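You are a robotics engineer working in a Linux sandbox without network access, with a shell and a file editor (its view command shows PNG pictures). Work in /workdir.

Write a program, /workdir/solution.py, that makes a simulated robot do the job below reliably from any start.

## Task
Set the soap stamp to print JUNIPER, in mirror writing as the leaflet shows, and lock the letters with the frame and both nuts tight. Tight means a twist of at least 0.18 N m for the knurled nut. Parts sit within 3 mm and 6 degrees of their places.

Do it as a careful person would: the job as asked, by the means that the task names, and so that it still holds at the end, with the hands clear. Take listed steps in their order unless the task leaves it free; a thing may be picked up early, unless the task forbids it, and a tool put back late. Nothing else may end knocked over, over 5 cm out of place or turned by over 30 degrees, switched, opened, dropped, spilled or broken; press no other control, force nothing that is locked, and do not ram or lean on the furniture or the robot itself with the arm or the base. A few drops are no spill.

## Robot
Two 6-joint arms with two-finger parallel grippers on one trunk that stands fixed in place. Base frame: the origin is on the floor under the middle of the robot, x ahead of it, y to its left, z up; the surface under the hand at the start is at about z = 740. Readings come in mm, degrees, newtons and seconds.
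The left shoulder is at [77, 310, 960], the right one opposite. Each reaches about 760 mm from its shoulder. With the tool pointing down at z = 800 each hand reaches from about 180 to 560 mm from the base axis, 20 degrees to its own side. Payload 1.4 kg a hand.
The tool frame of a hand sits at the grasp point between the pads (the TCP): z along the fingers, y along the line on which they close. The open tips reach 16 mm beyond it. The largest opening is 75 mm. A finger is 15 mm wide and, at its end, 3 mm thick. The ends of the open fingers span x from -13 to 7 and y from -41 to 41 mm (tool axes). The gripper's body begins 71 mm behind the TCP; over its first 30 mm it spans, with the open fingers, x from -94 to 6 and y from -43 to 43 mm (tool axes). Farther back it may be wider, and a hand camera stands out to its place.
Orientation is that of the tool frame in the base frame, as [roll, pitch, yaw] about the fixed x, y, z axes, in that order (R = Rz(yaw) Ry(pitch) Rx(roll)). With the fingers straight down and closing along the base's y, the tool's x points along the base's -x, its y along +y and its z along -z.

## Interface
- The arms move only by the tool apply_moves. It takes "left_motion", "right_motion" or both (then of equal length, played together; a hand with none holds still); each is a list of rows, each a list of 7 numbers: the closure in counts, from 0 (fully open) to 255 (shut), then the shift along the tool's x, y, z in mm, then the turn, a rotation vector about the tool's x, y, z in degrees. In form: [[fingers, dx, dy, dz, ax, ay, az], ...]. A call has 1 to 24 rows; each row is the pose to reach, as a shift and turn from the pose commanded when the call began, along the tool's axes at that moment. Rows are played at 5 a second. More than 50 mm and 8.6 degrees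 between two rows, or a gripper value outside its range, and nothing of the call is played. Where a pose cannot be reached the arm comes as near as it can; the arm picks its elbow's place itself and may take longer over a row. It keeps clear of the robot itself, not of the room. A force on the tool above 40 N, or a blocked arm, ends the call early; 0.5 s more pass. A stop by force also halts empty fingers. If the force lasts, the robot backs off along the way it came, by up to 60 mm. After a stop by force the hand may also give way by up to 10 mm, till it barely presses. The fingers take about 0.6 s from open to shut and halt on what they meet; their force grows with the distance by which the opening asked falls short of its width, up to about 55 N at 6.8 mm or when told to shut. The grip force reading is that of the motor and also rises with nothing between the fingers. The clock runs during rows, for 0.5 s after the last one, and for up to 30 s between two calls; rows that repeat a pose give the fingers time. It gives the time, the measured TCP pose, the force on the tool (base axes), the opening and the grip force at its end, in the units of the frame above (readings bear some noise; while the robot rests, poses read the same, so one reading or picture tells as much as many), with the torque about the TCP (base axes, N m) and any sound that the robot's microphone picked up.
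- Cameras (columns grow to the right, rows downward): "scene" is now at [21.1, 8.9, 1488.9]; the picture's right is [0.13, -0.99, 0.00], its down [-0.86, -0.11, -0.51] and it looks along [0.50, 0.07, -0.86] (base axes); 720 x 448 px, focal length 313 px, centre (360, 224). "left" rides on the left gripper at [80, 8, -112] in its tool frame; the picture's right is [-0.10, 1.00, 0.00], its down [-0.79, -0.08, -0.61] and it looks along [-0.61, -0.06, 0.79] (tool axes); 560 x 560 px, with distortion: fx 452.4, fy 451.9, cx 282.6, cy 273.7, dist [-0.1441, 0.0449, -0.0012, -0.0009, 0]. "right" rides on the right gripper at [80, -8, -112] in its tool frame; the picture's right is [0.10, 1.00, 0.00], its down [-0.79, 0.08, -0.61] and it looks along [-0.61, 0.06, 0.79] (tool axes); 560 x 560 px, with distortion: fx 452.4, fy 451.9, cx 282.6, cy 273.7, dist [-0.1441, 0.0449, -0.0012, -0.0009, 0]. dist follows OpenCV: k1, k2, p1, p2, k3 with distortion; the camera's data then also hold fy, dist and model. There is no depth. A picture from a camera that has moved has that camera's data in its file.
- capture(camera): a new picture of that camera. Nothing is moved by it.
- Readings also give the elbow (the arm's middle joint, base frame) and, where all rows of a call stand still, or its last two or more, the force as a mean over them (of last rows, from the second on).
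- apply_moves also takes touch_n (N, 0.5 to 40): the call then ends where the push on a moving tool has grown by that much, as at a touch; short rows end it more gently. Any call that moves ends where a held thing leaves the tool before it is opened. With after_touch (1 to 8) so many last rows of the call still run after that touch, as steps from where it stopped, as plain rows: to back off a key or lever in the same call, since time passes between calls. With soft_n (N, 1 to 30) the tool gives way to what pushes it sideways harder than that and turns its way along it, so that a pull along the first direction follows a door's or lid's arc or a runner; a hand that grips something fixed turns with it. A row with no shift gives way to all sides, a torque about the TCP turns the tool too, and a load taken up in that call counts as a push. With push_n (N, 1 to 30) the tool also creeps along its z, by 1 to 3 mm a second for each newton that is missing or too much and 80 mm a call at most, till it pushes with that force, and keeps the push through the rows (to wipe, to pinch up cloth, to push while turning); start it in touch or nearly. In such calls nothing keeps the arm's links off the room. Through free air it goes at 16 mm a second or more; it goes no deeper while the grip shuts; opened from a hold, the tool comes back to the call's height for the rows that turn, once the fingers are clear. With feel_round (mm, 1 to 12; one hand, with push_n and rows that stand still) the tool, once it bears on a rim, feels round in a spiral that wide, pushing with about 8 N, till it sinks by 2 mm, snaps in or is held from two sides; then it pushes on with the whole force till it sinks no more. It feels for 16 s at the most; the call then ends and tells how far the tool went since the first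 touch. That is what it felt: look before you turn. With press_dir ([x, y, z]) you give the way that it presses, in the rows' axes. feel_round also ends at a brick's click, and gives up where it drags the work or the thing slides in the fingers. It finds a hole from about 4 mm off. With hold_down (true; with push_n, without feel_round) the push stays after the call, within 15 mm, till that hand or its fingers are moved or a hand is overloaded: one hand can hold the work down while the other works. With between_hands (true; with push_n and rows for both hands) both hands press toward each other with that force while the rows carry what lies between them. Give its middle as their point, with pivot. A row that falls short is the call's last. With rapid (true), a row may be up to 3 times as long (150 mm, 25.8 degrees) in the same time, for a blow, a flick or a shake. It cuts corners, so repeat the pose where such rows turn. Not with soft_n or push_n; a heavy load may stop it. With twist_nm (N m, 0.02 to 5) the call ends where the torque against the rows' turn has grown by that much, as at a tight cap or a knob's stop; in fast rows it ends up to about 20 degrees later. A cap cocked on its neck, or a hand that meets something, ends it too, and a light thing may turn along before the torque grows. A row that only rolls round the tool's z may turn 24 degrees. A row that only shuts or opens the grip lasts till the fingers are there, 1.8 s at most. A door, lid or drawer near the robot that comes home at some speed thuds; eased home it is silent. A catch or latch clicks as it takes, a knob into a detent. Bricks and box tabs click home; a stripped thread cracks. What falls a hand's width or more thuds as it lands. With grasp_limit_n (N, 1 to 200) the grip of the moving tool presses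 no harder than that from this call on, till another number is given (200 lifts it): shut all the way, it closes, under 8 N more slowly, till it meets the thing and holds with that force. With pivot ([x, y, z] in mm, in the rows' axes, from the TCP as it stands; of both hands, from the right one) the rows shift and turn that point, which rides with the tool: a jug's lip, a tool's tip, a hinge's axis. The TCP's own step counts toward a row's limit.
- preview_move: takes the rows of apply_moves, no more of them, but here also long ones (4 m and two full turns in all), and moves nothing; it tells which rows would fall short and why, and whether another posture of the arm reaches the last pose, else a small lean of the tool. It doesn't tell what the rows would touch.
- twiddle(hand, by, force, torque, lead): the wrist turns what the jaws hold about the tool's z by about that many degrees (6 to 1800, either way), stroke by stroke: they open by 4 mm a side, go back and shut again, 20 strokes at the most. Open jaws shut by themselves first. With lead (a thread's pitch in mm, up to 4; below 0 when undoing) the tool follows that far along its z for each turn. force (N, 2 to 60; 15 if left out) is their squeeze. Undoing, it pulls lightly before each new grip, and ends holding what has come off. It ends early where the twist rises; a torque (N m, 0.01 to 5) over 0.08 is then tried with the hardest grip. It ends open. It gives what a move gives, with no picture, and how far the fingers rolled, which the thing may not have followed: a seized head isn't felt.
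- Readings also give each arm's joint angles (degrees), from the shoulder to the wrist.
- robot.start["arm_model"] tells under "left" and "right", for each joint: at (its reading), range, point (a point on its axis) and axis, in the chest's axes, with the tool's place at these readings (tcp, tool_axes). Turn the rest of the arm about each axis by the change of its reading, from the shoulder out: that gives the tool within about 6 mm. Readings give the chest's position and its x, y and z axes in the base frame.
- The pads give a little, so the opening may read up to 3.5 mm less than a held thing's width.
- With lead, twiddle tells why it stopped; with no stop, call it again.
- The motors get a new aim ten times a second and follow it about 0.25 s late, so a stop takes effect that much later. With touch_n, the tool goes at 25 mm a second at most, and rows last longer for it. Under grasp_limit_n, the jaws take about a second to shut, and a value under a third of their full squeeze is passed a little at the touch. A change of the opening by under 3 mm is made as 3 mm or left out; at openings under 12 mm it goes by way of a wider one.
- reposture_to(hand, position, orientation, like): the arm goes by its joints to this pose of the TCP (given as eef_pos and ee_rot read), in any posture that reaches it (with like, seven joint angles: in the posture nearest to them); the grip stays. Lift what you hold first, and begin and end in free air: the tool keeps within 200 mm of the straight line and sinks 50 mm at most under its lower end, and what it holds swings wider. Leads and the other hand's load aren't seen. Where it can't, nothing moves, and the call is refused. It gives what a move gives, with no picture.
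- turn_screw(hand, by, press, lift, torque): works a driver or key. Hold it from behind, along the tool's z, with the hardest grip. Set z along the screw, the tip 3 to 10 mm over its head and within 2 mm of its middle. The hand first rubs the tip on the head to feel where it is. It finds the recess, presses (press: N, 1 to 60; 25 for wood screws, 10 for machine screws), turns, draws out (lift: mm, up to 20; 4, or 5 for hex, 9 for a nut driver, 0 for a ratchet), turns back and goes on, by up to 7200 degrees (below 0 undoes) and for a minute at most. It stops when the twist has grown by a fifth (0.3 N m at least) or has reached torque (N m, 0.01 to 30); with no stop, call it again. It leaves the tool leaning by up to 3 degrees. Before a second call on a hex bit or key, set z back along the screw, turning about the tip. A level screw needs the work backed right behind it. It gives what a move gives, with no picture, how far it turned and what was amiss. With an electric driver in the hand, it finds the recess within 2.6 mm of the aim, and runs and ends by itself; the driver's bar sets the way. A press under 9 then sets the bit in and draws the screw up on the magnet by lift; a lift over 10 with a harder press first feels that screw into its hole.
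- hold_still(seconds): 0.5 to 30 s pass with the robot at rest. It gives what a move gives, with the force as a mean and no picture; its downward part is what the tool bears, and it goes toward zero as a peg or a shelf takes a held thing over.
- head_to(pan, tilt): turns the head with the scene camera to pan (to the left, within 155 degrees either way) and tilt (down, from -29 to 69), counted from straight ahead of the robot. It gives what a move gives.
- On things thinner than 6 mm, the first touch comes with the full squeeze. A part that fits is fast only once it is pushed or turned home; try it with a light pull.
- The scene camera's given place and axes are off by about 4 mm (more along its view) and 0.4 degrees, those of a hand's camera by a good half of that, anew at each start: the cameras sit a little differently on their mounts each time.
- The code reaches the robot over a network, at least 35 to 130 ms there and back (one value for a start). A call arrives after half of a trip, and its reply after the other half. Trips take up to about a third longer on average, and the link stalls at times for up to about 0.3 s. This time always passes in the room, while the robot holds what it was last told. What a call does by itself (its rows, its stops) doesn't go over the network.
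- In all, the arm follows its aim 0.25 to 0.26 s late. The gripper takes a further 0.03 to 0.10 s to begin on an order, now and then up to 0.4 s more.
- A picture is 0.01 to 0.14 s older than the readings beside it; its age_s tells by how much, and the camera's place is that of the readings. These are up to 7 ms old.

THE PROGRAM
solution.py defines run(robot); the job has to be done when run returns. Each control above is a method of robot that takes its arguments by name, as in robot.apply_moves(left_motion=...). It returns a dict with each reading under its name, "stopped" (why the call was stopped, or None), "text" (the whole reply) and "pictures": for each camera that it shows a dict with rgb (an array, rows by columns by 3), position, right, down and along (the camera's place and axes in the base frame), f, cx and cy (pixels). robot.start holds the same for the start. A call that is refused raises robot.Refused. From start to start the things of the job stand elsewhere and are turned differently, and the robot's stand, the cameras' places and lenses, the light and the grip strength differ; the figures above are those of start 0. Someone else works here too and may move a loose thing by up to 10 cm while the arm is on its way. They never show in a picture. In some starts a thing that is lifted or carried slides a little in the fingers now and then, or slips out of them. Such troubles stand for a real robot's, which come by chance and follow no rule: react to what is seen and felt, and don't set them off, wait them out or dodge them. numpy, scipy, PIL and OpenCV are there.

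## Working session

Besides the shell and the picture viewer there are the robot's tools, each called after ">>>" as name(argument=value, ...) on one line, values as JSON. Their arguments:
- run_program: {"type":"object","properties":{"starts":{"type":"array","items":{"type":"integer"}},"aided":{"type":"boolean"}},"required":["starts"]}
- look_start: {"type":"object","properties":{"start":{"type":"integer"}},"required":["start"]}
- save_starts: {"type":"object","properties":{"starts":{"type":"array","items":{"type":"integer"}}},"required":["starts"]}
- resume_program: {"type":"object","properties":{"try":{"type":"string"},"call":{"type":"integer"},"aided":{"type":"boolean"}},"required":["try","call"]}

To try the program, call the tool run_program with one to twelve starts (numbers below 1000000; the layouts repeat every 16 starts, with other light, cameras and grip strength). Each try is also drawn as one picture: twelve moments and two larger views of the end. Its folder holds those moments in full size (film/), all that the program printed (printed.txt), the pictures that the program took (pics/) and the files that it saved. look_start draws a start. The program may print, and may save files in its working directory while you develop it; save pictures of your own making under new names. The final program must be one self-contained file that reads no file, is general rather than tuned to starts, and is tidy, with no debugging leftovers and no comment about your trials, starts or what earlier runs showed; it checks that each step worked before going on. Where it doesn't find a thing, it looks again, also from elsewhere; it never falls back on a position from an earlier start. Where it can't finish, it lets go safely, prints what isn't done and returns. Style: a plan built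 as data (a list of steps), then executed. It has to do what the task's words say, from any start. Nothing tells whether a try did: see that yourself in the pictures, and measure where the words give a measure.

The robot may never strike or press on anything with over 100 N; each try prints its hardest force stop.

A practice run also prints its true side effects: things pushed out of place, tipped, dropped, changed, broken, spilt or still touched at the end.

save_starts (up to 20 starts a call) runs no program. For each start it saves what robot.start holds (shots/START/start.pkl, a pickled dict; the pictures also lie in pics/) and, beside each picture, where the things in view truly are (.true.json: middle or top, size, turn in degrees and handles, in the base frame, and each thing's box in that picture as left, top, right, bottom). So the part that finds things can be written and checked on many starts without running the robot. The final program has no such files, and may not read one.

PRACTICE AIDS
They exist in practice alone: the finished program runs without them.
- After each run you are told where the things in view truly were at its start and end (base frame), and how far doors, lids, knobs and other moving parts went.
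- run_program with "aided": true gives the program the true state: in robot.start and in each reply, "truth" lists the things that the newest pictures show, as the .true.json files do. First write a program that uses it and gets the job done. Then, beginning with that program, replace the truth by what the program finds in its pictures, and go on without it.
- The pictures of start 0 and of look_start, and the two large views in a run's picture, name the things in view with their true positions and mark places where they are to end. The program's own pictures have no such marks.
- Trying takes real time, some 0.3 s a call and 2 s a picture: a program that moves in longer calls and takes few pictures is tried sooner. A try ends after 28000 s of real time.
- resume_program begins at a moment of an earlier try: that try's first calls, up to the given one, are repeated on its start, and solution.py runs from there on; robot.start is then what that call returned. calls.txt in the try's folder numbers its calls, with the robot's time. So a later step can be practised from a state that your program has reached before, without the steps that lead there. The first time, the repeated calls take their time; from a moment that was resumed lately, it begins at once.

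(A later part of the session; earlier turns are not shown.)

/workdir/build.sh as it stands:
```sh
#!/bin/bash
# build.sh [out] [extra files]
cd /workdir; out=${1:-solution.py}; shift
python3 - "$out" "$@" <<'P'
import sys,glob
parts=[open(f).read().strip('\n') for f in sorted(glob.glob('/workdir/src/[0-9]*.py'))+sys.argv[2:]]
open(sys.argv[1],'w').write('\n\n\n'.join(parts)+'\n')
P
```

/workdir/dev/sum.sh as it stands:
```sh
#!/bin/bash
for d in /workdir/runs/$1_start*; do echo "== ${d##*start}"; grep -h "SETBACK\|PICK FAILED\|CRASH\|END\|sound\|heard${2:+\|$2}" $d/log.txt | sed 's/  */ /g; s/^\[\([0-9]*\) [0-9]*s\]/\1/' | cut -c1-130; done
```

>>> run_program(starts=[800,801,802,803,805,807,808,809,810,812,813,815], aided=true)

```text
start 800: the program ran to its end; ended at 1743 s after 798 calls; force stops 0; side effects: none; picture: runs/035_start800/film.png
truly, at the start (base frame, mm): type holder middle [528.0, 40.0, 760.0], turned -90.0 degrees; letter j type block middle [332.0, 214.0, 752.0], turned -81.0 degrees; letter u type block middle [369.0, -83.0, 760.0], turned -90.0 degrees; letter n type block middle [438.0, 260.0, 751.0], turned -166.0 degrees; letter i type block middle [478.0, -78.0, 752.0], turned 166.0 degrees; letter p type block middle [409.0, 240.0, 757.0], turned -159.0 degrees; letter e type block middle [403.0, -149.0, 760.0], turned 57.0 degrees; letter r type block middle [374.0, 167.0, 760.0], turned 8.0 degrees; locking frame middle [436.0, 40.0, 759.0], turned -90.0 degrees; knurled nut middle [457.0, 155.0, 758.0], turned -56.0 degrees; knurled nut middle [334.0, 76.0, 750.0], turned 89.0 degrees; letter l type block middle [369.0, -1.0, 760.0], turned -90.0 degrees; face cloth middle [461.0, 390.0, 760.0],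 its own corners [[548.0, 425.0, 772.0], [472.0, 350.0, 742.0], [536.0, 347.0, 747.0], [344.0, 487.0, 750.0]], 28% lying open; type board middle [405.0, 40.0, 747.0], turned -90.0 degrees; letter a type block middle [369.0, 122.0, 760.0], turned -90.0 degrees; gift tray middle [515.0, -320.0, 754.0], turned -90.0 degrees
truly, at the end (base frame, mm): type holder middle [511.0, 41.0, 760.0], turned -95.0 degrees; letter j type block middle [508.0, 4.0, 766.0], turned -95.0 degrees; letter u type block middle [509.0, 16.0, 766.0], turned -95.0 degrees; letter n type block middle [510.0, 28.0, 766.0], turned -95.0 degrees; letter i type block middle [511.0, 40.0, 766.0], turned 85.0 degrees; letter p type block middle [511.0, 52.0, 766.0], turned -95.0 degrees; letter e type block middle [512.0, 64.0, 766.0], turned -95.0 degrees; letter r type block middle [513.0, 76.0, 766.0], turned -95.0 degrees; locking frame middle [511.0, 40.0, 764.0], turned -95.0 degrees; knurled nut middle [517.0, 109.0, 778.0], turned -91.0 degrees; knurled nut middle [505.0, -27.0, 778.0], turned -10.0 degrees; face cloth middle [461.0, 390.0, 760.0], its own corners [[548.0, 425.0, 772.0], [472.0, 350.0, 742.0], [536.0, 347.0, 747.0], [344.0, 487.0, 750.0]], 28% lying open; new lavender soap bar middle [323.0, -764.0, 770.0], turned -1.0 degrees; gift tray middle [515.0, -320.0, 754.0], turned -90.0 degrees; guest soap middle [606.0, 455.0, 752.0], turned -87.0 degrees; date sign middle [445.0, -790.0, 770.0], turned -90.0 degrees
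The stamp is set to JUNIPER and locked.

start 801: the program ran to its end; ended at 1896 s after 862 calls; force stops 0; side effects: none; picture: runs/035_start801/film.png
truly, at the start (base frame, mm): type holder middle [581.0, 46.0, 760.0], turned -90.0 degrees; letter j type block middle [530.0, 73.0, 752.0], turned -178.0 degrees; letter u type block middle [480.0, -137.0, 760.0], turned 94.0 degrees; letter n type block middle [366.0, 221.0, 746.0], turned 166.0 degrees; letter i type block middle [443.0, -86.0, 760.0], turned -156.0 degrees; letter p type block middle [528.0, 193.0, 756.0], turned 97.0 degrees; letter e type block middle [419.0, -42.0, 760.0], turned -90.0 degrees; letter r type block middle [376.0, 85.0, 746.0], turned 171.0 degrees; locking frame middle [486.0, 40.0, 759.0], turned -90.0 degrees; knurled nut middle [498.0, 240.0, 751.0], turned -173.0 degrees; knurled nut middle [434.0, 69.0, 758.0], turned 94.0 degrees; letter l type block middle [419.0, -1.0, 760.0], turned -90.0 degrees; type board middle [455.0, 40.0, 747.0], turned -90.0 degrees; face cloth middle [511.0, 390.0, 760.0], its own corners [[598.0, 425.0, 772.0], [522.0, 350.0, 742.0], [586.0, 347.0, 747.0], [394.0, 487.0, 750.0]], 28% lying open; letter a type block middle [419.0, 122.0, 760.0], turned -90.0 degrees; gift tray middle [565.0, -320.0, 754.0], turned -90.0 degrees
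truly, at the end (base frame, mm): type holder middle [557.0, 45.0, 760.0], turned -91.0 degrees; letter j type block middle [557.0, 8.0, 766.0], turned -91.0 degrees; letter u type block middle [557.0, 20.0, 766.0], turned -91.0 degrees; letter n type block middle [557.0, 32.0, 766.0], turned 89.0 degrees; letter i type block middle [557.0, 44.0, 766.0], turned 89.0 degrees; letter p type block middle [558.0, 56.0, 766.0], turned -91.0 degrees; letter e type block middle [558.0, 68.0, 766.0], turned -91.0 degrees; letter r type block middle [558.0, 81.0, 766.0], turned -91.0 degrees; locking frame middle [557.0, 46.0, 764.0], turned -91.0 degrees; knurled nut middle [556.0, -23.0, 778.0], turned -157.0 degrees; knurled nut middle [558.0, 113.0, 778.0], turned 173.0 degrees; face cloth middle [511.0, 390.0, 760.0], its own corners [[598.0, 425.0, 772.0], [522.0, 350.0, 742.0], [586.0, 346.0, 746.0], [394.0, 487.0, 750.0]], 29% lying open; new lavender soap bar middle [373.0, -764.0, 770.0], turned -1.0 degrees; gift tray middle [565.0, -320.0, 754.0], turned -90.0 degrees; new lavender soap bar middle [370.0, -821.0, 770.0], turned 1.0 degrees; letter a type block middle [419.0, 122.0, 760.0], turned -90.0 degrees
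The stamp is set to JUNIPER and locked.

start 802: the program ran to its end; ended at 1526 s after 726 calls; force stops 0; side effects: none; picture: runs/035_start802/film.png
truly, at the start (base frame, mm): type holder middle [521.0, 76.0, 760.0], turned -88.0 degrees; letter j type block middle [356.0, 37.0, 760.0], turned -48.0 degrees; letter u type block middle [449.0, -156.0, 760.0], turned 26.0 degrees; letter n type block middle [446.0, 245.0, 752.0], turned 33.0 degrees; letter i type block middle [316.0, 144.0, 746.0], turned 63.0 degrees; letter p type block middle [387.0, 202.0, 760.0], turned 156.0 degrees; letter e type block middle [341.0, -117.0, 760.0], turned 23.0 degrees; letter r type block middle [363.0, 68.0, 760.0], turned -92.0 degrees; locking frame middle [429.0, 25.0, 759.0], turned -92.0 degrees; knurled nut middle [430.0, 165.0, 758.0], turned 88.0 degrees; knurled nut middle [385.0, -97.0, 758.0], turned 133.0 degrees; letter a type block middle [364.0, 109.0, 760.0], turned -92.0 degrees; letter l type block middle [360.0, -14.0, 760.0], turned -92.0 degrees; type board middle [398.0, 26.0, 747.0], turned -92.0 degrees; gift tray middle [515.0, -320.0, 754.0], turned -90.0 degrees; face cloth middle [461.0, 390.0, 760.0], its own corners [[548.0, 425.0, 772.0], [472.0, 350.0, 742.0], [536.0, 347.0, 747.0], [345.0, 487.0, 750.0]], 28% lying open
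truly, at the end (base frame, mm): type holder middle [500.0, 75.0, 760.0], turned -98.0 degrees; letter j type block middle [494.0, 39.0, 766.0], turned -98.0 degrees; letter u type block middle [496.0, 50.0, 766.0], turned -98.0 degrees; letter n type block middle [498.0, 62.0, 766.0], turned 82.0 degrees; letter i type block middle [500.0, 74.0, 766.0], turned -98.0 degrees; letter p type block middle [501.0, 86.0, 766.0], turned -98.0 degrees; letter e type block middle [503.0, 98.0, 766.0], turned -98.0 degrees; letter r type block middle [504.0, 110.0, 766.0], turned -98.0 degrees; locking frame middle [500.0, 75.0, 764.0], turned 81.0 degrees; knurled nut middle [491.0, 8.0, 778.0], turned -144.0 degrees; knurled nut middle [509.0, 143.0, 778.0], turned -152.0 degrees; face cloth middle [461.0, 390.0, 760.0], its own corners [[548.0, 425.0, 772.0], [472.0, 350.0, 742.0], [536.0, 347.0, 747.0], [345.0, 487.0, 750.0]], 28% lying open; new lavender soap bar middle [323.0, -764.0, 770.0], turned -1.0 degrees; gift tray middle [515.0, -320.0, 754.0], turned -90.0 degrees; guest soap middle [606.0, 455.0, 752.0], turned -87.0 degrees; date sign middle [445.0, -790.0, 770.0], turned -90.0 degrees
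The stamp is set to JUNIPER and locked.

start 803: the program ran to its end; ended at 1847 s after 827 calls; force stops 0; side effects: none; picture: runs/035_start803/film.png
truly, at the start (base frame, mm): type holder middle [574.0, 161.0, 760.0], turned -93.0 degrees; letter j type block middle [447.0, 136.0, 760.0], turned 171.0 degrees; letter u type block middle [423.0, 3.0, 760.0], turned 81.0 degrees; letter n type block middle [468.0, 282.0, 760.0], turned -52.0 degrees; letter i type block middle [399.0, -42.0, 760.0], turned -161.0 degrees; letter p type block middle [381.0, 193.0, 752.0], turned 1.0 degrees; letter e type block middle [482.0, -81.0, 751.0], turned 176.0 degrees; letter r type block middle [425.0, 304.0, 760.0], turned 96.0 degrees; locking frame middle [486.0, 140.0, 759.0], turned -90.0 degrees; knurled nut middle [478.0, 376.0, 750.0], turned 60.0 degrees; knurled nut middle [414.0, 43.0, 758.0], turned 23.0 degrees; letter a type block middle [419.0, 222.0, 760.0], turned -90.0 degrees; letter l type block middle [419.0, 99.0, 760.0], turned -90.0 degrees; type board middle [455.0, 140.0, 747.0], turned -90.0 degrees; gift tray middle [565.0, -220.0, 754.0], turned -90.0 degrees; face cloth middle [511.0, 490.0, 760.0], its own corners [[598.0, 525.0, 772.0], [522.0, 450.0, 742.0], [586.0, 447.0, 747.0], [394.0, 587.0, 750.0]], 28% lying open
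truly, at the end (base frame, mm): type holder middle [556.0, 162.0, 760.0], turned -94.0 degrees; letter j type block middle [553.0, 125.0, 766.0], turned -94.0 degrees; letter u type block middle [554.0, 137.0, 766.0], turned -94.0 degrees; letter n type block middle [555.0, 149.0, 766.0], turned 86.0 degrees; letter i type block middle [555.0, 161.0, 766.0], turned -94.0 degrees; letter p type block middle [556.0, 173.0, 766.0], turned -94.0 degrees; letter e type block middle [557.0, 185.0, 766.0], turned -94.0 degrees; letter r type block middle [558.0, 197.0, 766.0], turned -94.0 degrees; locking frame middle [555.0, 162.0, 764.0], turned 86.0 degrees; knurled nut middle [560.0, 230.0, 778.0], turned 146.0 degrees; knurled nut middle [551.0, 94.0, 778.0], turned 123.0 degrees; new lavender soap bar middle [373.0, -664.0, 770.0], turned -1.0 degrees; face cloth middle [511.0, 490.0, 760.0], its own corners [[598.0, 525.0, 772.0], [522.0, 450.0, 742.0], [586.0, 447.0, 747.0], [394.0, 587.0, 750.0]], 29% lying open; new lavender soap bar middle [370.0, -721.0, 770.0], turned 1.0 degrees; letter a type block middle [419.0, 222.0, 760.0], turned -90.0 degrees; date sign middle [495.0, -690.0, 770.0], turned -90.0 degrees
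The stamp is set to JUNIPER and locked.

start 805: the program ran to its end; ended at 1568 s after 711 calls; force stops 0; side effects: none; picture: runs/035_start805/film.png
truly, at the start (base frame, mm): type holder middle [417.0, 81.0, 760.0], turned 90.0 degrees; letter j type block middle [297.0, -32.0, 760.0], turned 170.0 degrees; letter u type block middle [324.0, -92.0, 760.0], turned 60.0 degrees; letter n type block middle [233.0, 107.0, 752.0], turned 160.0 degrees; letter i type block middle [317.0, -177.0, 746.0], turned 64.0 degrees; letter p type block middle [252.0, 226.0, 760.0], turned 14.0 degrees; letter e type block middle [264.0, -167.0, 746.0], turned -85.0 degrees; letter r type block middle [275.0, 45.0, 760.0], turned 21.0 degrees; locking frame middle [336.0, 40.0, 759.0], turned -90.0 degrees; knurled nut middle [313.0, 191.0, 758.0], turned 148.0 degrees; knurled nut middle [376.0, -164.0, 750.0], turned -151.0 degrees; letter a type block middle [269.0, 122.0, 760.0], turned -90.0 degrees; letter l type block middle [269.0, -1.0, 760.0], turned -90.0 degrees; type board middle [305.0, 40.0, 747.0], turned -90.0 degrees; gift tray middle [415.0, -320.0, 754.0], turned -90.0 degrees; leaflet middle [580.0, 38.0, 873.0], turned -89.0 degrees
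truly, at the end (base frame, mm): type holder middle [417.0, 81.0, 760.0], turned 89.0 degrees; letter j type block middle [417.0, 118.0, 766.0], turned 89.0 degrees; letter u type block middle [418.0, 106.0, 766.0], turned 89.0 degrees; letter n type block middle [417.0, 94.0, 766.0], turned 89.0 degrees; letter i type block middle [417.0, 82.0, 766.0], turned 89.0 degrees; letter p type block middle [417.0, 70.0, 766.0], turned 89.0 degrees; letter e type block middle [417.0, 58.0, 766.0], turned 89.0 degrees; letter r type block middle [417.0, 44.0, 766.0], turned 89.0 degrees; locking frame middle [417.0, 80.0, 764.0], turned -92.0 degrees; knurled nut middle [416.0, 13.0, 778.0], turned 98.0 degrees; knurled nut middle [418.0, 149.0, 778.0], turned 54.0 degrees; face cloth middle [361.0, 390.0, 760.0], its own corners [[448.0, 425.0, 772.0], [372.0, 350.0, 742.0], [436.0, 347.0, 747.0], [245.0, 487.0, 750.0]], 28% lying open; gift tray middle [415.0, -320.0, 754.0], turned -90.0 degrees; guest soap middle [506.0, 455.0, 752.0], turned -87.0 degrees; slatted soap dish middle [512.0, 343.0, 749.0], turned -90.0 degrees; date sign middle [345.0, -790.0, 770.0], turned -90.0 degrees
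The stamp is set to JUNIPER and locked.

start 807: the program ran to its end; ended at 1601 s after 720 calls; force stops 0; side effects: none; picture: runs/035_start807/film.png
truly, at the start (base frame, mm): type holder middle [526.0, -41.0, 760.0], turned -91.0 degrees; letter j type block middle [488.0, 105.0, 746.0], turned 156.0 degrees; letter u type block middle [480.0, -199.0, 756.0], turned -103.0 degrees; letter n type block middle [412.0, 170.0, 760.0], turned -12.0 degrees; letter i type block middle [334.0, -5.0, 752.0], turned -12.0 degrees; letter p type block middle [355.0, 195.0, 746.0], turned 105.0 degrees; letter e type block middle [391.0, -6.0, 760.0], turned -25.0 degrees; letter r type block middle [417.0, -167.0, 760.0], turned -34.0 degrees; locking frame middle [436.0, -10.0, 759.0], turned -90.0 degrees; knurled nut middle [394.0, 125.0, 758.0], turned -123.0 degrees; knurled nut middle [412.0, -215.0, 750.0], turned 168.0 degrees; letter a type block middle [369.0, 72.0, 760.0], turned -90.0 degrees; type board middle [405.0, -10.0, 747.0], turned -90.0 degrees; letter l type block middle [369.0, -51.0, 760.0], turned -90.0 degrees; face cloth middle [461.0, 340.0, 760.0], its own corners [[548.0, 375.0, 772.0], [472.0, 300.0, 742.0], [536.0, 297.0, 747.0], [345.0, 437.0, 750.0]], 28% lying open; leaflet middle [670.0, -22.0, 873.0], turned -90.0 degrees
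truly, at the end (base frame, mm): type holder middle [525.0, -41.0, 760.0], turned -92.0 degrees; letter j type block middle [525.0, -78.0, 766.0], turned -92.0 degrees; letter u type block middle [525.0, -66.0, 766.0], turned -92.0 degrees; letter n type block middle [525.0, -54.0, 766.0], turned 88.0 degrees; letter i type block middle [526.0, -42.0, 766.0], turned 88.0 degrees; letter p type block middle [526.0, -30.0, 766.0], turned -92.0 degrees; letter e type block middle [526.0, -18.0, 766.0], turned -92.0 degrees; letter r type block middle [526.0, -4.0, 766.0], turned -92.0 degrees; locking frame middle [525.0, -42.0, 764.0], turned -92.0 degrees; knurled nut middle [524.0, -109.0, 778.0], turned -137.0 degrees; knurled nut middle [527.0, 27.0, 778.0], turned -131.0 degrees; face cloth middle [461.0, 340.0, 760.0], its own corners [[548.0, 375.0, 772.0], [472.0, 300.0, 742.0], [536.0, 297.0, 747.0], [345.0, 437.0, 750.0]], 28% lying open; gift tray middle [515.0, -370.0, 754.0], turned -90.0 degrees; guest soap middle [606.0, 405.0, 752.0], turned -87.0 degrees; new lavender soap bar middle [323.0, -814.0, 770.0], turned -1.0 degrees; slatted soap dish middle [612.0, 293.0, 749.0], turned -90.0 degrees
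The stamp is set to JUNIPER and locked.

start 808: the program ran to its end; ended at 1424 s after 670 calls; force stops 0; side effects: none; picture: runs/035_start808/film.png
truly, at the start (base frame, mm): type holder middle [463.0, 41.0, 760.0], turned -88.0 degrees; letter j type block middle [280.0, 226.0, 746.0], turned -60.0 degrees; letter u type block middle [345.0, -99.0, 760.0], turned -175.0 degrees; letter n type block middle [382.0, 241.0, 752.0], turned 124.0 degrees; letter i type block middle [302.0, -105.0, 760.0], turned 84.0 degrees; letter p type block middle [316.0, 133.0, 760.0], turned -103.0 degrees; letter e type block middle [322.0, 55.0, 760.0], turned 119.0 degrees; letter r type block middle [428.0, 220.0, 752.0], turned 54.0 degrees; locking frame middle [374.0, 21.0, 759.0], turned -89.0 degrees; knurled nut middle [369.0, 161.0, 758.0], turned 91.0 degrees; knurled nut middle [387.0, -119.0, 758.0], turned 87.0 degrees; face cloth middle [411.0, 390.0, 760.0], its own corners [[498.0, 425.0, 772.0], [422.0, 350.0, 742.0], [486.0, 347.0, 747.0], [295.0, 487.0, 750.0]], 28% lying open; letter l type block middle [308.0, -21.0, 760.0], turned -89.0 degrees; type board middle [343.0, 20.0, 747.0], turned -89.0 degrees; gift tray middle [465.0, -320.0, 754.0], turned -90.0 degrees; guest soap middle [556.0, 455.0, 752.0], turned -87.0 degrees
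truly, at the end (base frame, mm): type holder middle [462.0, 41.0, 760.0], turned -90.0 degrees; letter j type block middle [463.0, 4.0, 766.0], turned -90.0 degrees; letter u type block middle [462.0, 16.0, 766.0], turned -90.0 degrees; letter n type block middle [462.0, 28.0, 766.0], turned 90.0 degrees; letter i type block middle [462.0, 40.0, 766.0], turned 90.0 degrees; letter p type block middle [462.0, 52.0, 766.0], turned -90.0 degrees; letter e type block middle [462.0, 64.0, 766.0], turned -90.0 degrees; letter r type block middle [461.0, 77.0, 766.0], turned -90.0 degrees; locking frame middle [462.0, 42.0, 764.0], turned -90.0 degrees; knurled nut middle [461.0, 109.0, 778.0], turned -60.0 degrees; knurled nut middle [463.0, -27.0, 778.0], turned -170.0 degrees; face cloth middle [411.0, 390.0, 760.0], its own corners [[498.0, 425.0, 772.0], [422.0, 350.0, 742.0], [486.0, 347.0, 747.0], [295.0, 487.0, 750.0]], 28% lying open; gift tray middle [465.0, -320.0, 754.0], turned -90.0 degrees; new lavender soap bar middle [273.0, -764.0, 770.0], turned -1.0 degrees; guest soap middle [556.0, 455.0, 752.0], turned -87.0 degrees; slatted soap dish middle [562.0, 343.0, 749.0], turned -90.0 degrees
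The stamp is set to JUNIPER and locked.

start 809: the program ran to its end; ended at 1995 s after 911 calls; force stops 0; side effects: none; picture: runs/035_start809/film.png
truly, at the start (base frame, mm): type holder middle [635.0, 63.0, 760.0], turned -88.0 degrees; letter j type block middle [432.0, 101.0, 752.0], turned -94.0 degrees; letter u type block middle [579.0, -88.0, 756.0], turned -63.0 degrees; letter n type block middle [514.0, 274.0, 752.0], turned -3.0 degrees; letter i type block middle [452.0, -132.0, 760.0], turned -173.0 degrees; letter p type block middle [469.0, 204.0, 760.0], turned -90.0 degrees; letter e type block middle [563.0, 218.0, 760.0], turned 42.0 degrees; letter r type block middle [424.0, 23.0, 746.0], turned 170.0 degrees; locking frame middle [536.0, 40.0, 759.0], turned -90.0 degrees; knurled nut middle [485.0, 80.0, 758.0], turned -19.0 degrees; knurled nut middle [407.0, -85.0, 750.0], turned -68.0 degrees; letter l type block middle [469.0, -1.0, 760.0], turned -90.0 degrees; type board middle [505.0, 40.0, 747.0], turned -90.0 degrees; letter a type block middle [469.0, 122.0, 760.0], turned -90.0 degrees; face cloth middle [561.0, 390.0, 760.0], its own corners [[648.0, 425.0, 772.0], [572.0, 350.0, 742.0], [636.0, 347.0, 747.0], [444.0, 487.0, 750.0]], 28% lying open; gift tray middle [615.0, -320.0, 754.0], turned -90.0 degrees
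truly, at the end (base frame, mm): type holder middle [589.0, 58.0, 760.0], turned -90.0 degrees; letter j type block middle [588.0, 22.0, 766.0], turned -91.0 degrees; letter u type block middle [589.0, 34.0, 766.0], turned -91.0 degrees; letter n type block middle [589.0, 46.0, 766.0], turned -91.0 degrees; letter i type block middle [589.0, 58.0, 766.0], turned 89.0 degrees; letter p type block middle [589.0, 70.0, 766.0], turned -91.0 degrees; letter e type block middle [589.0, 82.0, 766.0], turned -91.0 degrees; letter r type block middle [589.0, 95.0, 766.0], turned -91.0 degrees; locking frame middle [588.0, 58.0, 764.0], turned -91.0 degrees; knurled nut middle [589.0, 126.0, 778.0], turned 177.0 degrees; knurled nut middle [588.0, -10.0, 778.0], turned -112.0 degrees; face cloth middle [561.0, 390.0, 760.0], its own corners [[648.0, 425.0, 772.0], [572.0, 350.0, 742.0], [636.0, 347.0, 747.0], [444.0, 487.0, 750.0]], 28% lying open; new lavender soap bar middle [423.0, -764.0, 770.0], turned -1.0 degrees; gift tray middle [615.0, -320.0, 754.0], turned -90.0 degrees; new lavender soap bar middle [420.0, -821.0, 770.0], turned 1.0 degrees
The stamp is set to JUNIPER and locked.

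start 810: the program ran to its end; ended at 1423 s after 669 calls; force stops 0; side effects: none; picture: runs/035_start810/film.png
truly, at the start (base frame, mm): type holder middle [430.0, -47.0, 760.0], turned 86.0 degrees; letter j type block middle [285.0, 172.0, 760.0], turned -144.0 degrees; letter u type block middle [259.0, -113.0, 760.0], turned -4.0 degrees; letter n type block middle [284.0, 241.0, 752.0], turned 73.0 degrees; letter i type block middle [308.0, -138.0, 760.0], turned 151.0 degrees; letter p type block middle [336.0, 257.0, 746.0], turned 21.0 degrees; letter e type block middle [380.0, 204.0, 752.0], turned -178.0 degrees; letter r type block middle [363.0, -139.0, 760.0], turned 16.0 degrees; locking frame middle [336.0, 40.0, 759.0], turned -90.0 degrees; knurled nut middle [344.0, -73.0, 758.0], turned 9.0 degrees; knurled nut middle [245.0, -165.0, 750.0], turned -175.0 degrees; letter a type block middle [269.0, 122.0, 760.0], turned -90.0 degrees; letter l type block middle [269.0, -1.0, 760.0], turned -90.0 degrees; type board middle [305.0, 40.0, 747.0], turned -90.0 degrees; gift tray middle [415.0, -320.0, 754.0], turned -90.0 degrees; leaflet middle [578.0, 40.0, 873.0], turned -90.0 degrees
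truly, at the end (base frame, mm): type holder middle [431.0, -47.0, 760.0], turned 86.0 degrees; letter j type block middle [434.0, -10.0, 766.0], turned 86.0 degrees; letter u type block middle [433.0, -22.0, 766.0], turned 86.0 degrees; letter n type block middle [432.0, -34.0, 766.0], turned -94.0 degrees; letter i type block middle [431.0, -46.0, 766.0], turned 86.0 degrees; letter p type block middle [430.0, -58.0, 766.0], turned 86.0 degrees; letter e type block middle [430.0, -70.0, 766.0], turned 86.0 degrees; letter r type block middle [429.0, -82.0, 766.0], turned 86.0 degrees; locking frame middle [431.0, -48.0, 764.0], turned -95.0 degrees; knurled nut middle [426.0, -115.0, 778.0], turned -56.0 degrees; knurled nut middle [436.0, 21.0, 778.0], turned -45.0 degrees; face cloth middle [361.0, 390.0, 760.0], its own corners [[448.0, 425.0, 772.0], [372.0, 350.0, 742.0], [437.0, 347.0, 747.0], [244.0, 487.0, 750.0]], 29% lying open; gift tray middle [415.0, -320.0, 754.0], turned -90.0 degrees; guest soap middle [506.0, 455.0, 752.0], turned -87.0 degrees; slatted soap dish middle [512.0, 343.0, 749.0], turned -90.0 degrees; guest soap middle [581.0, 455.0, 752.0], turned -92.0 degrees
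The stamp is set to JUNIPER and locked.

start 812: the program ran to its end; ended at 1674 s after 750 calls; force stops 0; side effects: none; picture: runs/035_start812/film.png
truly, at the start (base frame, mm): type holder middle [424.0, 14.0, 760.0], turned 85.0 degrees; letter j type block middle [283.0, 244.0, 756.0], turned -147.0 degrees; letter u type block middle [232.0, -55.0, 752.0], turned -30.0 degrees; letter n type block middle [311.0, -118.0, 760.0], turned 171.0 degrees; letter i type block middle [378.0, -116.0, 752.0], turned -97.0 degrees; letter p type block middle [229.0, 166.0, 746.0], turned 125.0 degrees; letter e type block middle [269.0, -42.0, 760.0], turned -90.0 degrees; letter r type block middle [212.0, 77.0, 751.0], turned 93.0 degrees; locking frame middle [336.0, 40.0, 759.0], turned -90.0 degrees; knurled nut middle [379.0, 142.0, 752.0], turned 87.0 degrees; knurled nut middle [361.0, -161.0, 750.0], turned 52.0 degrees; letter a type block middle [269.0, 122.0, 760.0], turned -90.0 degrees; type board middle [305.0, 40.0, 747.0], turned -90.0 degrees; letter l type block middle [269.0, -1.0, 760.0], turned -90.0 degrees; leaflet middle [578.0, 40.0, 873.0], turned -90.0 degrees; gift tray middle [415.0, -320.0, 754.0], turned -90.0 degrees
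truly, at the end (base frame, mm): type holder middle [426.0, 14.0, 760.0], turned 85.0 degrees; letter j type block middle [429.0, 51.0, 766.0], turned 85.0 degrees; letter u type block middle [428.0, 39.0, 766.0], turned 85.0 degrees; letter n type block middle [427.0, 27.0, 766.0], turned 85.0 degrees; letter i type block middle [426.0, 15.0, 766.0], turned -95.0 degrees; letter p type block middle [425.0, 3.0, 766.0], turned 85.0 degrees; letter e type block middle [424.0, -9.0, 766.0], turned 85.0 degrees; letter r type block middle [423.0, -22.0, 766.0], turned 86.0 degrees; locking frame middle [426.0, 14.0, 764.0], turned -95.0 degrees; knurled nut middle [431.0, 82.0, 778.0], turned 1.0 degrees; knurled nut middle [421.0, -54.0, 778.0], turned -135.0 degrees; face cloth middle [361.0, 390.0, 760.0], its own corners [[448.0, 425.0, 772.0], [372.0, 350.0, 742.0], [436.0, 347.0, 747.0], [245.0, 487.0, 750.0]], 28% lying open; gift tray middle [415.0, -320.0, 754.0], turned -90.0 degrees; guest soap middle [506.0, 455.0, 752.0], turned -87.0 degrees; slatted soap dish middle [512.0, 343.0, 749.0], turned -90.0 degrees; guest soap middle [581.0, 455.0, 752.0], turned -92.0 degrees
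The stamp is set to JUNIPER and locked.

start 813: the program ran to its end; ended at 1947 s after 899 calls; force stops 0; side effects: none; picture: runs/035_start813/film.png
truly, at the start (base frame, mm): type holder middle [579.0, 119.0, 760.0], turned -95.0 degrees; letter j type block middle [413.0, 308.0, 746.0], turned 118.0 degrees; letter u type block middle [534.0, -62.0, 746.0], turned 138.0 degrees; letter n type block middle [378.0, 231.0, 746.0], turned -36.0 degrees; letter i type block middle [499.0, -94.0, 760.0], turned 163.0 degrees; letter p type block middle [483.0, 271.0, 760.0], turned -52.0 degrees; letter e type block middle [370.0, -12.0, 746.0], turned -152.0 degrees; letter r type block middle [382.0, 281.0, 752.0], turned 170.0 degrees; locking frame middle [486.0, 90.0, 759.0], turned -90.0 degrees; knurled nut middle [503.0, 226.0, 758.0], turned -11.0 degrees; knurled nut middle [483.0, -50.0, 758.0], turned 90.0 degrees; face cloth middle [511.0, 440.0, 760.0], its own corners [[598.0, 475.0, 772.0], [522.0, 400.0, 742.0], [586.0, 397.0, 747.0], [394.0, 537.0, 750.0]], 28% lying open; letter l type block middle [419.0, 49.0, 760.0], turned -90.0 degrees; gift tray middle [565.0, -270.0, 754.0], turned -90.0 degrees; type board middle [455.0, 90.0, 747.0], turned -90.0 degrees; letter a type block middle [419.0, 172.0, 760.0], turned -90.0 degrees
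truly, at the end (base frame, mm): type holder middle [566.0, 122.0, 760.0], turned -90.0 degrees; letter j type block middle [566.0, 85.0, 766.0], turned -90.0 degrees; letter u type block middle [566.0, 97.0, 766.0], turned -90.0 degrees; letter n type block middle [566.0, 109.0, 766.0], turned -90.0 degrees; letter i type block middle [566.0, 121.0, 766.0], turned 90.0 degrees; letter p type block middle [566.0, 133.0, 766.0], turned -90.0 degrees; letter e type block middle [566.0, 145.0, 766.0], turned -90.0 degrees; locking frame middle [566.0, 122.0, 764.0], turned -90.0 degrees; knurled nut middle [566.0, 190.0, 778.0], turned -22.0 degrees; knurled nut middle [567.0, 54.0, 778.0], turned -91.0 degrees; face cloth middle [511.0, 440.0, 760.0], its own corners [[598.0, 475.0, 772.0], [522.0, 400.0, 742.0], [586.0, 397.0, 747.0], [394.0, 537.0, 750.0]], 28% lying open; new lavender soap bar middle [373.0, -714.0, 770.0], turned -1.0 degrees; new lavender soap bar middle [370.0, -771.0, 770.0], turned 1.0 degrees; letter a type block middle [419.0, 172.0, 760.0], turned -90.0 degrees; gift tray middle [565.0, -270.0, 754.0], turned -90.0 degrees; new lavender soap bar middle [373.0, -828.0, 770.0], turned 0.0 degrees
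The stamp is set to JUNIPER and locked.

start 815: the program ran to its end; ended at 1701 s after 788 calls; force stops 0; side effects: none; picture: runs/035_start815/film.png
truly, at the start (base frame, mm): type holder middle [466.0, 220.0, 760.0], turned -91.0 degrees; letter j type block middle [369.0, 319.0, 760.0], turned 143.0 degrees; letter u type block middle [341.0, -10.0, 746.0], turned 111.0 degrees; letter n type block middle [327.0, 199.0, 760.0], turned -18.0 degrees; letter i type block middle [372.0, 45.0, 760.0], turned -175.0 degrees; letter p type block middle [298.0, 350.0, 760.0], turned -169.0 degrees; letter e type block middle [344.0, 105.0, 760.0], turned 15.0 degrees; letter r type block middle [359.0, 413.0, 746.0], turned 32.0 degrees; locking frame middle [388.0, 199.0, 759.0], turned -90.0 degrees; knurled nut middle [465.0, 374.0, 750.0], turned 102.0 degrees; knurled nut middle [281.0, 103.0, 750.0], turned 15.0 degrees; letter a type block middle [321.0, 281.0, 760.0], turned -90.0 degrees; letter l type block middle [321.0, 158.0, 760.0], turned -90.0 degrees; type board middle [357.0, 199.0, 747.0], turned -90.0 degrees; gift tray middle [465.0, -170.0, 754.0], turned -90.0 degrees; leaflet middle [627.0, 182.0, 873.0], turned -88.0 degrees
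truly, at the end (base frame, mm): type holder middle [467.0, 220.0, 760.0], turned -92.0 degrees; letter j type block middle [465.0, 183.0, 766.0], turned -92.0 degrees; letter u type block middle [466.0, 195.0, 766.0], turned -92.0 degrees; letter n type block middle [466.0, 207.0, 766.0], turned 88.0 degrees; letter i type block middle [467.0, 219.0, 766.0], turned -92.0 degrees; letter p type block middle [467.0, 231.0, 766.0], turned -92.0 degrees; letter e type block middle [468.0, 243.0, 766.0], turned -92.0 degrees; letter r type block middle [468.0, 255.0, 766.0], turned -92.0 degrees; locking frame middle [467.0, 219.0, 764.0], turned -93.0 degrees; knurled nut middle [469.0, 288.0, 778.0], turned 91.0 degrees; knurled nut middle [465.0, 152.0, 778.0], turned 139.0 degrees; new lavender soap bar middle [273.0, -614.0, 770.0], turned -1.0 degrees; face cloth middle [411.0, 539.0, 759.0], its own corners [[499.0, 576.0, 772.0], [422.0, 500.0, 742.0], [487.0, 497.0, 744.0], [293.0, 634.0, 749.0]], 29% lying open; new lavender soap bar middle [270.0, -671.0, 770.0], turned 1.0 degrees; letter a type block middle [321.0, 281.0, 760.0], turned -90.0 degrees; date sign middle [395.0, -640.0, 770.0], turned -90.0 degrees
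The stamp is set to JUNIPER and locked.
```

```bash
cd /workdir && ./build.sh && cmp solution.py final_v1.py && echo same; grep -H MEAS runs/035_*/log.txt runs/035_*/printed.txt 2>/dev/null | cut -c1-260; grep DONE runs/035_start813/log.txt; cat dev/meas.py
```

```text
same
runs/035_start800/log.txt:[705 1572s] MEAS loaded 1 right [31, 29, 29, 22, 31, 59] [(108.0, -46.0), (-27.0, 108.0)] [(108.0, -46.0), (-27.0, 107.0)]
runs/035_start800/log.txt:[723 1601s] MEAS loaded -1 left [27, 54, 63, 59, 59, 57] [(108.0, -46.0), (-27.0, 107.0)] [(108.0, -56.0), (-27.0, 106.0)]
runs/035_start800/log.txt:[761 1669s] MEAS free -1 left [6, 6, 7, 11, 7, 7, 10, 7, 9, 6, 6, 9] [(109.0, -62.0), (-27.0, 107.0)] [(109.0, -91.0), (-27.0, 107.0)]
runs/035_start800/log.txt:[796 1735s] MEAS free 1 right [9, 4, 12, -2, 2, 6, 6, 4, 5, 8, 5, 6] [(109.0, -91.0), (-27.0, 18.0)] [(109.0, -91.0), (-27.0, -10.0)]
runs/035_start801/log.txt:[766 1720s] MEAS loaded 1 right [42, 48, 48, 54, 64, 54] [(-23.0, -31.0), (113.0, -53.0)] [(-23.0, -43.0), (113.0, -53.0)]
runs/035_start801/log.txt:[784 1750s] MEAS loaded -1 left [28, 68, 60, 53, 47, 51] [(-23.0, -43.0), (113.0, -53.0)] [(-23.0, -43.0), (113.0, -55.0)]
runs/035_start801/log.txt:[818 1812s] MEAS free -1 left [15, 5, 9, 11, 5, 6, 11, 6, 12, 4, 10, 13] [(-23.0, -43.0), (113.0, -159.0)] [(-23.0, -43.0), (113.0, 173.0)]
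runs/035_start801/log.txt:[859 1887s] MEAS free 1 right [2, 16, 9, 1, 10, 8, 6, 14, 9, 10, 10, 4] [(-23.0, -129.0), (113.0, 173.0)] [(-23.0, -157.0), (113.0, 173.0)]
runs/035_start802/log.txt:[631 1360s] MEAS loaded 1 left [19, 18, 27, 48, 48, 53] [(8.0, -112.0), (143.0, -120.0)] [(8.0, -116.0), (143.0, -120.0)]
runs/035_start802/log.txt:[647 1382s] MEAS loaded -1 left [38, 58, 61, 58, 57, 61] [(8.0, -116.0), (143.0, -120.0)] [(8.0, -116.0), (143.0, -130.0)]
runs/035_start802/log.txt:[685 1449s] MEAS free -1 left [5, 8, 5, 4, 3, 14, 6, 4, 5, 5, 9, 2] [(8.0, -116.0), (143.0, -128.0)] [(8.0, -116.0), (143.0, -152.0)]
runs/035_start802/log.txt:[723 1517s] MEAS free 1 left [1, 3, 3, 10, 5, 4, 1, 11, 3, 5, 9, 3] [(8.0, -116.0), (143.0, -152.0)] [(8.0, -144.0), (143.0, -152.0)]
runs/035_start803/log.txt:[737 1687s] MEAS loaded 1 left [2, 19, 32, 48, 52, 57] [(229.0, 177.0), (94.0, -119.0)] [(229.0, 177.0), (94.0, -123.0)]
runs/035_start803/log.txt:[753 1709s] MEAS loaded -1 left [28, 42, 35, 40, 23, 21] [(229.0, 177.0), (94.0, -123.0)] [(229.0, 176.0), (94.0, -123.0)]
runs/035_start803/log.txt:[791 1779s] MEAS free -1 left [4, 13, 8, 5, 9, 4, 4, 8, 2, 4, 5, 6] [(230.0, 175.0), (94.0, -123.0)] [(230.0, 146.0), (94.0, -123.0)]
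runs/035_start803/log.txt:[825 1839s] MEAS free 1 left [7, 4, -2, 4, 8, 6, 3, 2, 6, 2, 3, 9] [(230.0, 146.0), (94.0, 150.0)] [(230.0, 146.0), (94.0, 123.0)]
runs/035_start805/log.txt:[616 1397s] MEAS loaded 1 left [39, 43, 42, 57, 45, 51] [(13.0, 145.0), (149.0, 100.0)] [(13.0, 145.0), (149.0, 89.0)]
runs/035_start805/log.txt:[632 1420s] MEAS loaded -1 left [35, 49, 69, 65, 55, 46] [(13.0, 145.0), (149.0, 89.0)] [(13.0, 141.0), (149.0, 89.0)]
runs/035_start805/log.txt:[670 1490s] MEAS free -1 left [8, 7, 7, 4, 8, 9, 7, 4, 1, 3, 9, 6] [(13.0, 127.0), (149.0, 89.0)] [(13.0, 99.0), (149.0, 89.0)]
runs/035_start805/log.txt:[708 1560s] MEAS free 1 left [5, 6, 9, 7, 5, 9, 3, 6, 7, 7, 7, 7] [(13.0, 98.0), (149.0, 84.0)] [(13.0, 98.0), (149.0, 54.0)]
runs/035_start807/log.txt:[623 1420s] MEAS loaded 1 right [36, 52, 45, 40, 32, 23] [(-109.0, -105.0), (27.0, -6.0)] [(-109.0, -109.0), (27.0, -6.0)]
runs/035_start807/log.txt:[641 1449s] MEAS loaded -1 left [58, 49, 31, 51, 44, 26] [(-109.0, -109.0), (27.0, -6.0)] [(-109.0, -109.0), (27.0, -9.0)]
runs/035_start807/log.txt:[677 1513s] MEAS free -1 left [7, 10, 4, 7, 9, 8, 14, 8, 9, 12, 4, 7] [(-109.0, -109.0), (27.0, -101.0)] [(-109.0, -108.0), (27.0, -131.0)]
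runs/035_start807/log.txt:[717 1593s] MEAS free 1 right [2, 6, 3, 5, 2, 3, 5, 8, 0, 9, 6, 7] [(-109.0, -108.0), (27.0, -131.0)] [(-109.0, -137.0), (27.0, -131.0)]
runs/035_start808/log.txt:[572 1243s] MEAS loaded 1 right [27, 38, 33, 26, 26, 26] [(109.0, -15.0), (-27.0, -141.0)] [(109.0, -15.0), (-27.0, -142.0)]
runs/035_start808/log.txt:[590 1272s] MEAS loaded -1 left [47, 48, 46, 52, 46, 68] [(109.0, -15.0), (-27.0, -142.0)] [(109.0, -27.0), (-27.0, -142.0)]
runs/035_start808/log.txt:[628 1340s] MEAS free -1 left [12, 1, 11, 10, 5, 9, 7, 5, 10, 10, 7, 0] [(109.0, -31.0), (-27.0, -142.0)] [(109.0, -60.0), (-27.0, -142.0)]
runs/035_start808/log.txt:[667 1415s] MEAS free 1 right [-1, 4, 8, 1, 8, 4, 5, 7, 5, 11, 7, 6] [(109.0, -60.0), (-27.0, -142.0)] [(109.0, -60.0), (-27.0, -170.0)]
runs/035_start809/log.txt:[815 1820s] MEAS loaded 1 right [47, 41, 36, 44, 46, 47] [(127.0, -51.0), (-9.0, 13.0)] [(127.0, -51.0), (-9.0, 1.0)]
runs/035_start809/log.txt:[833 1850s] MEAS loaded -1 left [35, 74, 61, 64, 62, 65] [(127.0, -51.0), (-9.0, 1.0)] [(126.0, -64.0), (-10.0, -1.0)]
runs/035_start809/log.txt:[867 1911s] MEAS free -1 left [1, 12, 4, 6, 9, 10, 10, 5, 5, 11, 8, 9] [(126.0, -153.0), (-10.0, -1.0)] [(126.0, 177.0), (-10.0, -1.0)]
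runs/035_start809/log.txt:[908 1986s] MEAS free 1 right [4, 13, 5, 9, 8, 11, 5, 13, 7, 8, 9, 10] [(126.0, 177.0), (-10.0, -84.0)] [(126.0, 177.0), (-10.0, -112.0)]
runs/035_start810/log.txt:[571 1242s] MEAS loaded 1 left [37, 47, 51, 54, 61, 57] [(-115.0, -25.0), (21.0, -16.0)] [(-115.0, -25.0), (21.0, -25.0)]
runs/035_start810/log.txt:[589 1271s] MEAS loaded -1 right [31, 38, 40, 39, 30, 36] [(-115.0, -25.0), (21.0, -25.0)] [(-115.0, -26.0), (21.0, -25.0)]
runs/035_start810/log.txt:[627 1339s] MEAS free -1 right [9, 6, 9, 4, 9, 9, 5, 11, 12, 9, 4, 9] [(-115.0, -27.0), (21.0, -25.0)] [(-115.0, -56.0), (21.0, -25.0)]
runs/035_start810/log.txt:[666 1414s] MEAS free 1 left [2, 7, 9, 7, 11, 6, 6, 11, 8, 2, 5, 11] [(-115.0, -56.0), (21.0, -17.0)] [(-115.0, -56.0), (21.0, -45.0)]
runs/035_start812/log.txt:[652 1493s] MEAS loaded 1 left [43, 48, 57, 55, 59, 57] [(82.0, 43.0), (-53.0, -108.0)] [(82.0, 32.0), (-53.0, -108.0)]
runs/035_start812/log.txt:[670 1522s] MEAS loaded -1 right [29, 19, 20, 16, 20, 44] [(82.0, 32.0), (-53.0, -108.0)] [(82.0, 32.0), (-53.0, -109.0)]
runs/035_start812/log.txt:[708 1590s] MEAS free -1 right [3, 3, 6, 4, 6, 5, 5, 4, 10, 7, 1, 8] [(82.0, 34.0), (-54.0, -108.0)] [(82.0, 34.0), (-54.0, -135.0)]
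runs/035_start812/log.txt:[747 1666s] MEAS free 1 left [5, 9, 1, 5, 3, 6, 10, 7, 6, 9, 1, 7] [(82.0, 30.0), (-54.0, -135.0)] [(82.0, 1.0), (-54.0, -135.0)]
runs/035_start813/log.txt:[802 1779s] MEAS loaded 1 left [19, 27, 12, 36, 42, 39] [(190.0, 30.0), (54.0, 27.0)] [(190.0, 30.0), (54.0, 25.0)]
runs/035_start813/log.txt:[818 1802s] MEAS loaded -1 left [47, 54, 49, 47, 37, 32] [(190.0, 30.0), (54.0, 25.0)] [(190.0, 28.0), (54.0, 25.0)]
runs/035_start813/log.txt:[856 1872s] MEAS free -1 left [10, 7, 8, 9, 3, 12, 7, 11, 5, 7, 8, 8] [(190.0, 6.0), (54.0, 25.0)] [(190.0, -23.0), (54.0, 25.0)]
runs/035_start813/log.txt:[896 1938s] MEAS free 1 left [6, 7, 7, 9, 15, 11, 6, 9, 5, 7, 8, 5] [(190.0, -22.0), (54.0, -64.0)] [(190.0, -22.0), (54.0, -91.0)]
runs/035_start815/log.txt:[694 1535s] MEAS loaded 1 left [39, 53, 42, 63, 52, 71] [(288.0, 129.0), (152.0, -179.0)] [(288.0, 129.0), (152.0, 171.0)]
runs/035_start815/log.txt:[710 1556s] MEAS loaded -1 left [38, 49, 58, 55, 66, 74] [(288.0, 129.0), (152.0, 171.0)] [(288.0, 118.0), (152.0, 170.0)]
runs/035_start815/log.txt:[748 1625s] MEAS free -1 left [1, 10, 2, 6, 2, 9, 8, 2, 13, 6, 4, 8] [(288.0, 119.0), (152.0, 170.0)] [(288.0, 91.0), (152.0, 170.0)]
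runs/035_start815/log.txt:[786 1693s] MEAS free 1 left [7, 7, 4, 9, 1, 5, 10, 9, 11, 10, 10, 4] [(288.0, 91.0), (152.0, 169.0)] [(288.0, 91.0), (152.0, 139.0)]
[786 1755s] DONE j[37  0 26]/0 u[25  0 26]/0 n[13  0 26]/0 i[ 1  0 26]/0 p[-11   0  26]/0 e[-23   0  26]/0 r[-35   0  26]/0 f[ 0 -1 24]/0 n[-68   0  38]/0 n[68  0 38]/0
def _stroke(job,arm,turned,n):
    job.grip_nut(arm,FULL_GRIP); out=[]
    for a in np.arange(1,n+1)*TIGHTENING_STEP:
        arm.follow([turned(a)],(0,0,-1.5)); out.append(round(100*arm.moment[2]))
    arm.press(); arm.set_fingers(2*NUT_RADIUS+FINGER_ROOM); return out
def _yaws(job,arm): job.look(arm); return [(t[1][1],t[2]) for t in truth('nut')]
def measure(job):
    log('DONE',true_row())
    for end in (1,-1):
        arm,turned,span=job.over_nut(job.nuts[end]); y=_yaws(job,arm)
        log('MEAS loaded',end,arm.side,_stroke(job,arm,turned,6),y,_yaws(job,arm)); job.release(arm,2*NUT_RADIUS)
    for end in (-1,1):
        arm,turned,span=job.over_nut(job.nuts[end])
        for _ in range(math.ceil(250/span)):
            arm.follow([turned(a) for a in np.arange(0,span+1,7.5)]); job.grip_nut(arm,FULL_GRIP)
            arm.follow([turned(a) for a in np.arange(span,-1,-3.75)]); arm.press(); arm.set_fingers(2*NUT_RADIUS+FINGER_ROOM)
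        y=_yaws(job,arm)
        log('MEAS free',end,arm.side,_stroke(job,arm,turned,12),y,_yaws(job,arm)); job.release(arm,2*NUT_RADIUS)
PLAN.append(('measure',measure))
```

```bash
cd /workdir && dev/sum.sh 035 | cut -c1-220 | head -120; wc solution.py
```

```text
== 800
314 SETBACK the frame does not lie on the holder
332 PICK FAILED 47.9
798 END cpu 390
== 801
95 PICK FAILED 37.1
128 SETBACK the right arm stopped: stopped in row 7 (right hand): the held thing left the tool; the commanded pose is now the meas
862 END cpu 364
== 802
726 END cpu 385
== 803
310 PICK FAILED 75.1
331 PICK FAILED 75.1
827 END cpu 393
== 805
172 PICK FAILED 74.8
235 PICK FAILED 74.5
711 END cpu 312
== 807
720 END cpu 284
== 808
32 PICK FAILED 75.0
670 END cpu 296
== 809
154 PICK FAILED 74.5
161 PICK FAILED 74.7
911 END cpu 389
== 810
669 END cpu 271
== 812
750 END cpu 346
== 813
346 PICK FAILED 74.9
899 END cpu 366
== 815
788 END cpu 329
  2377  14303 120517 solution.py
```

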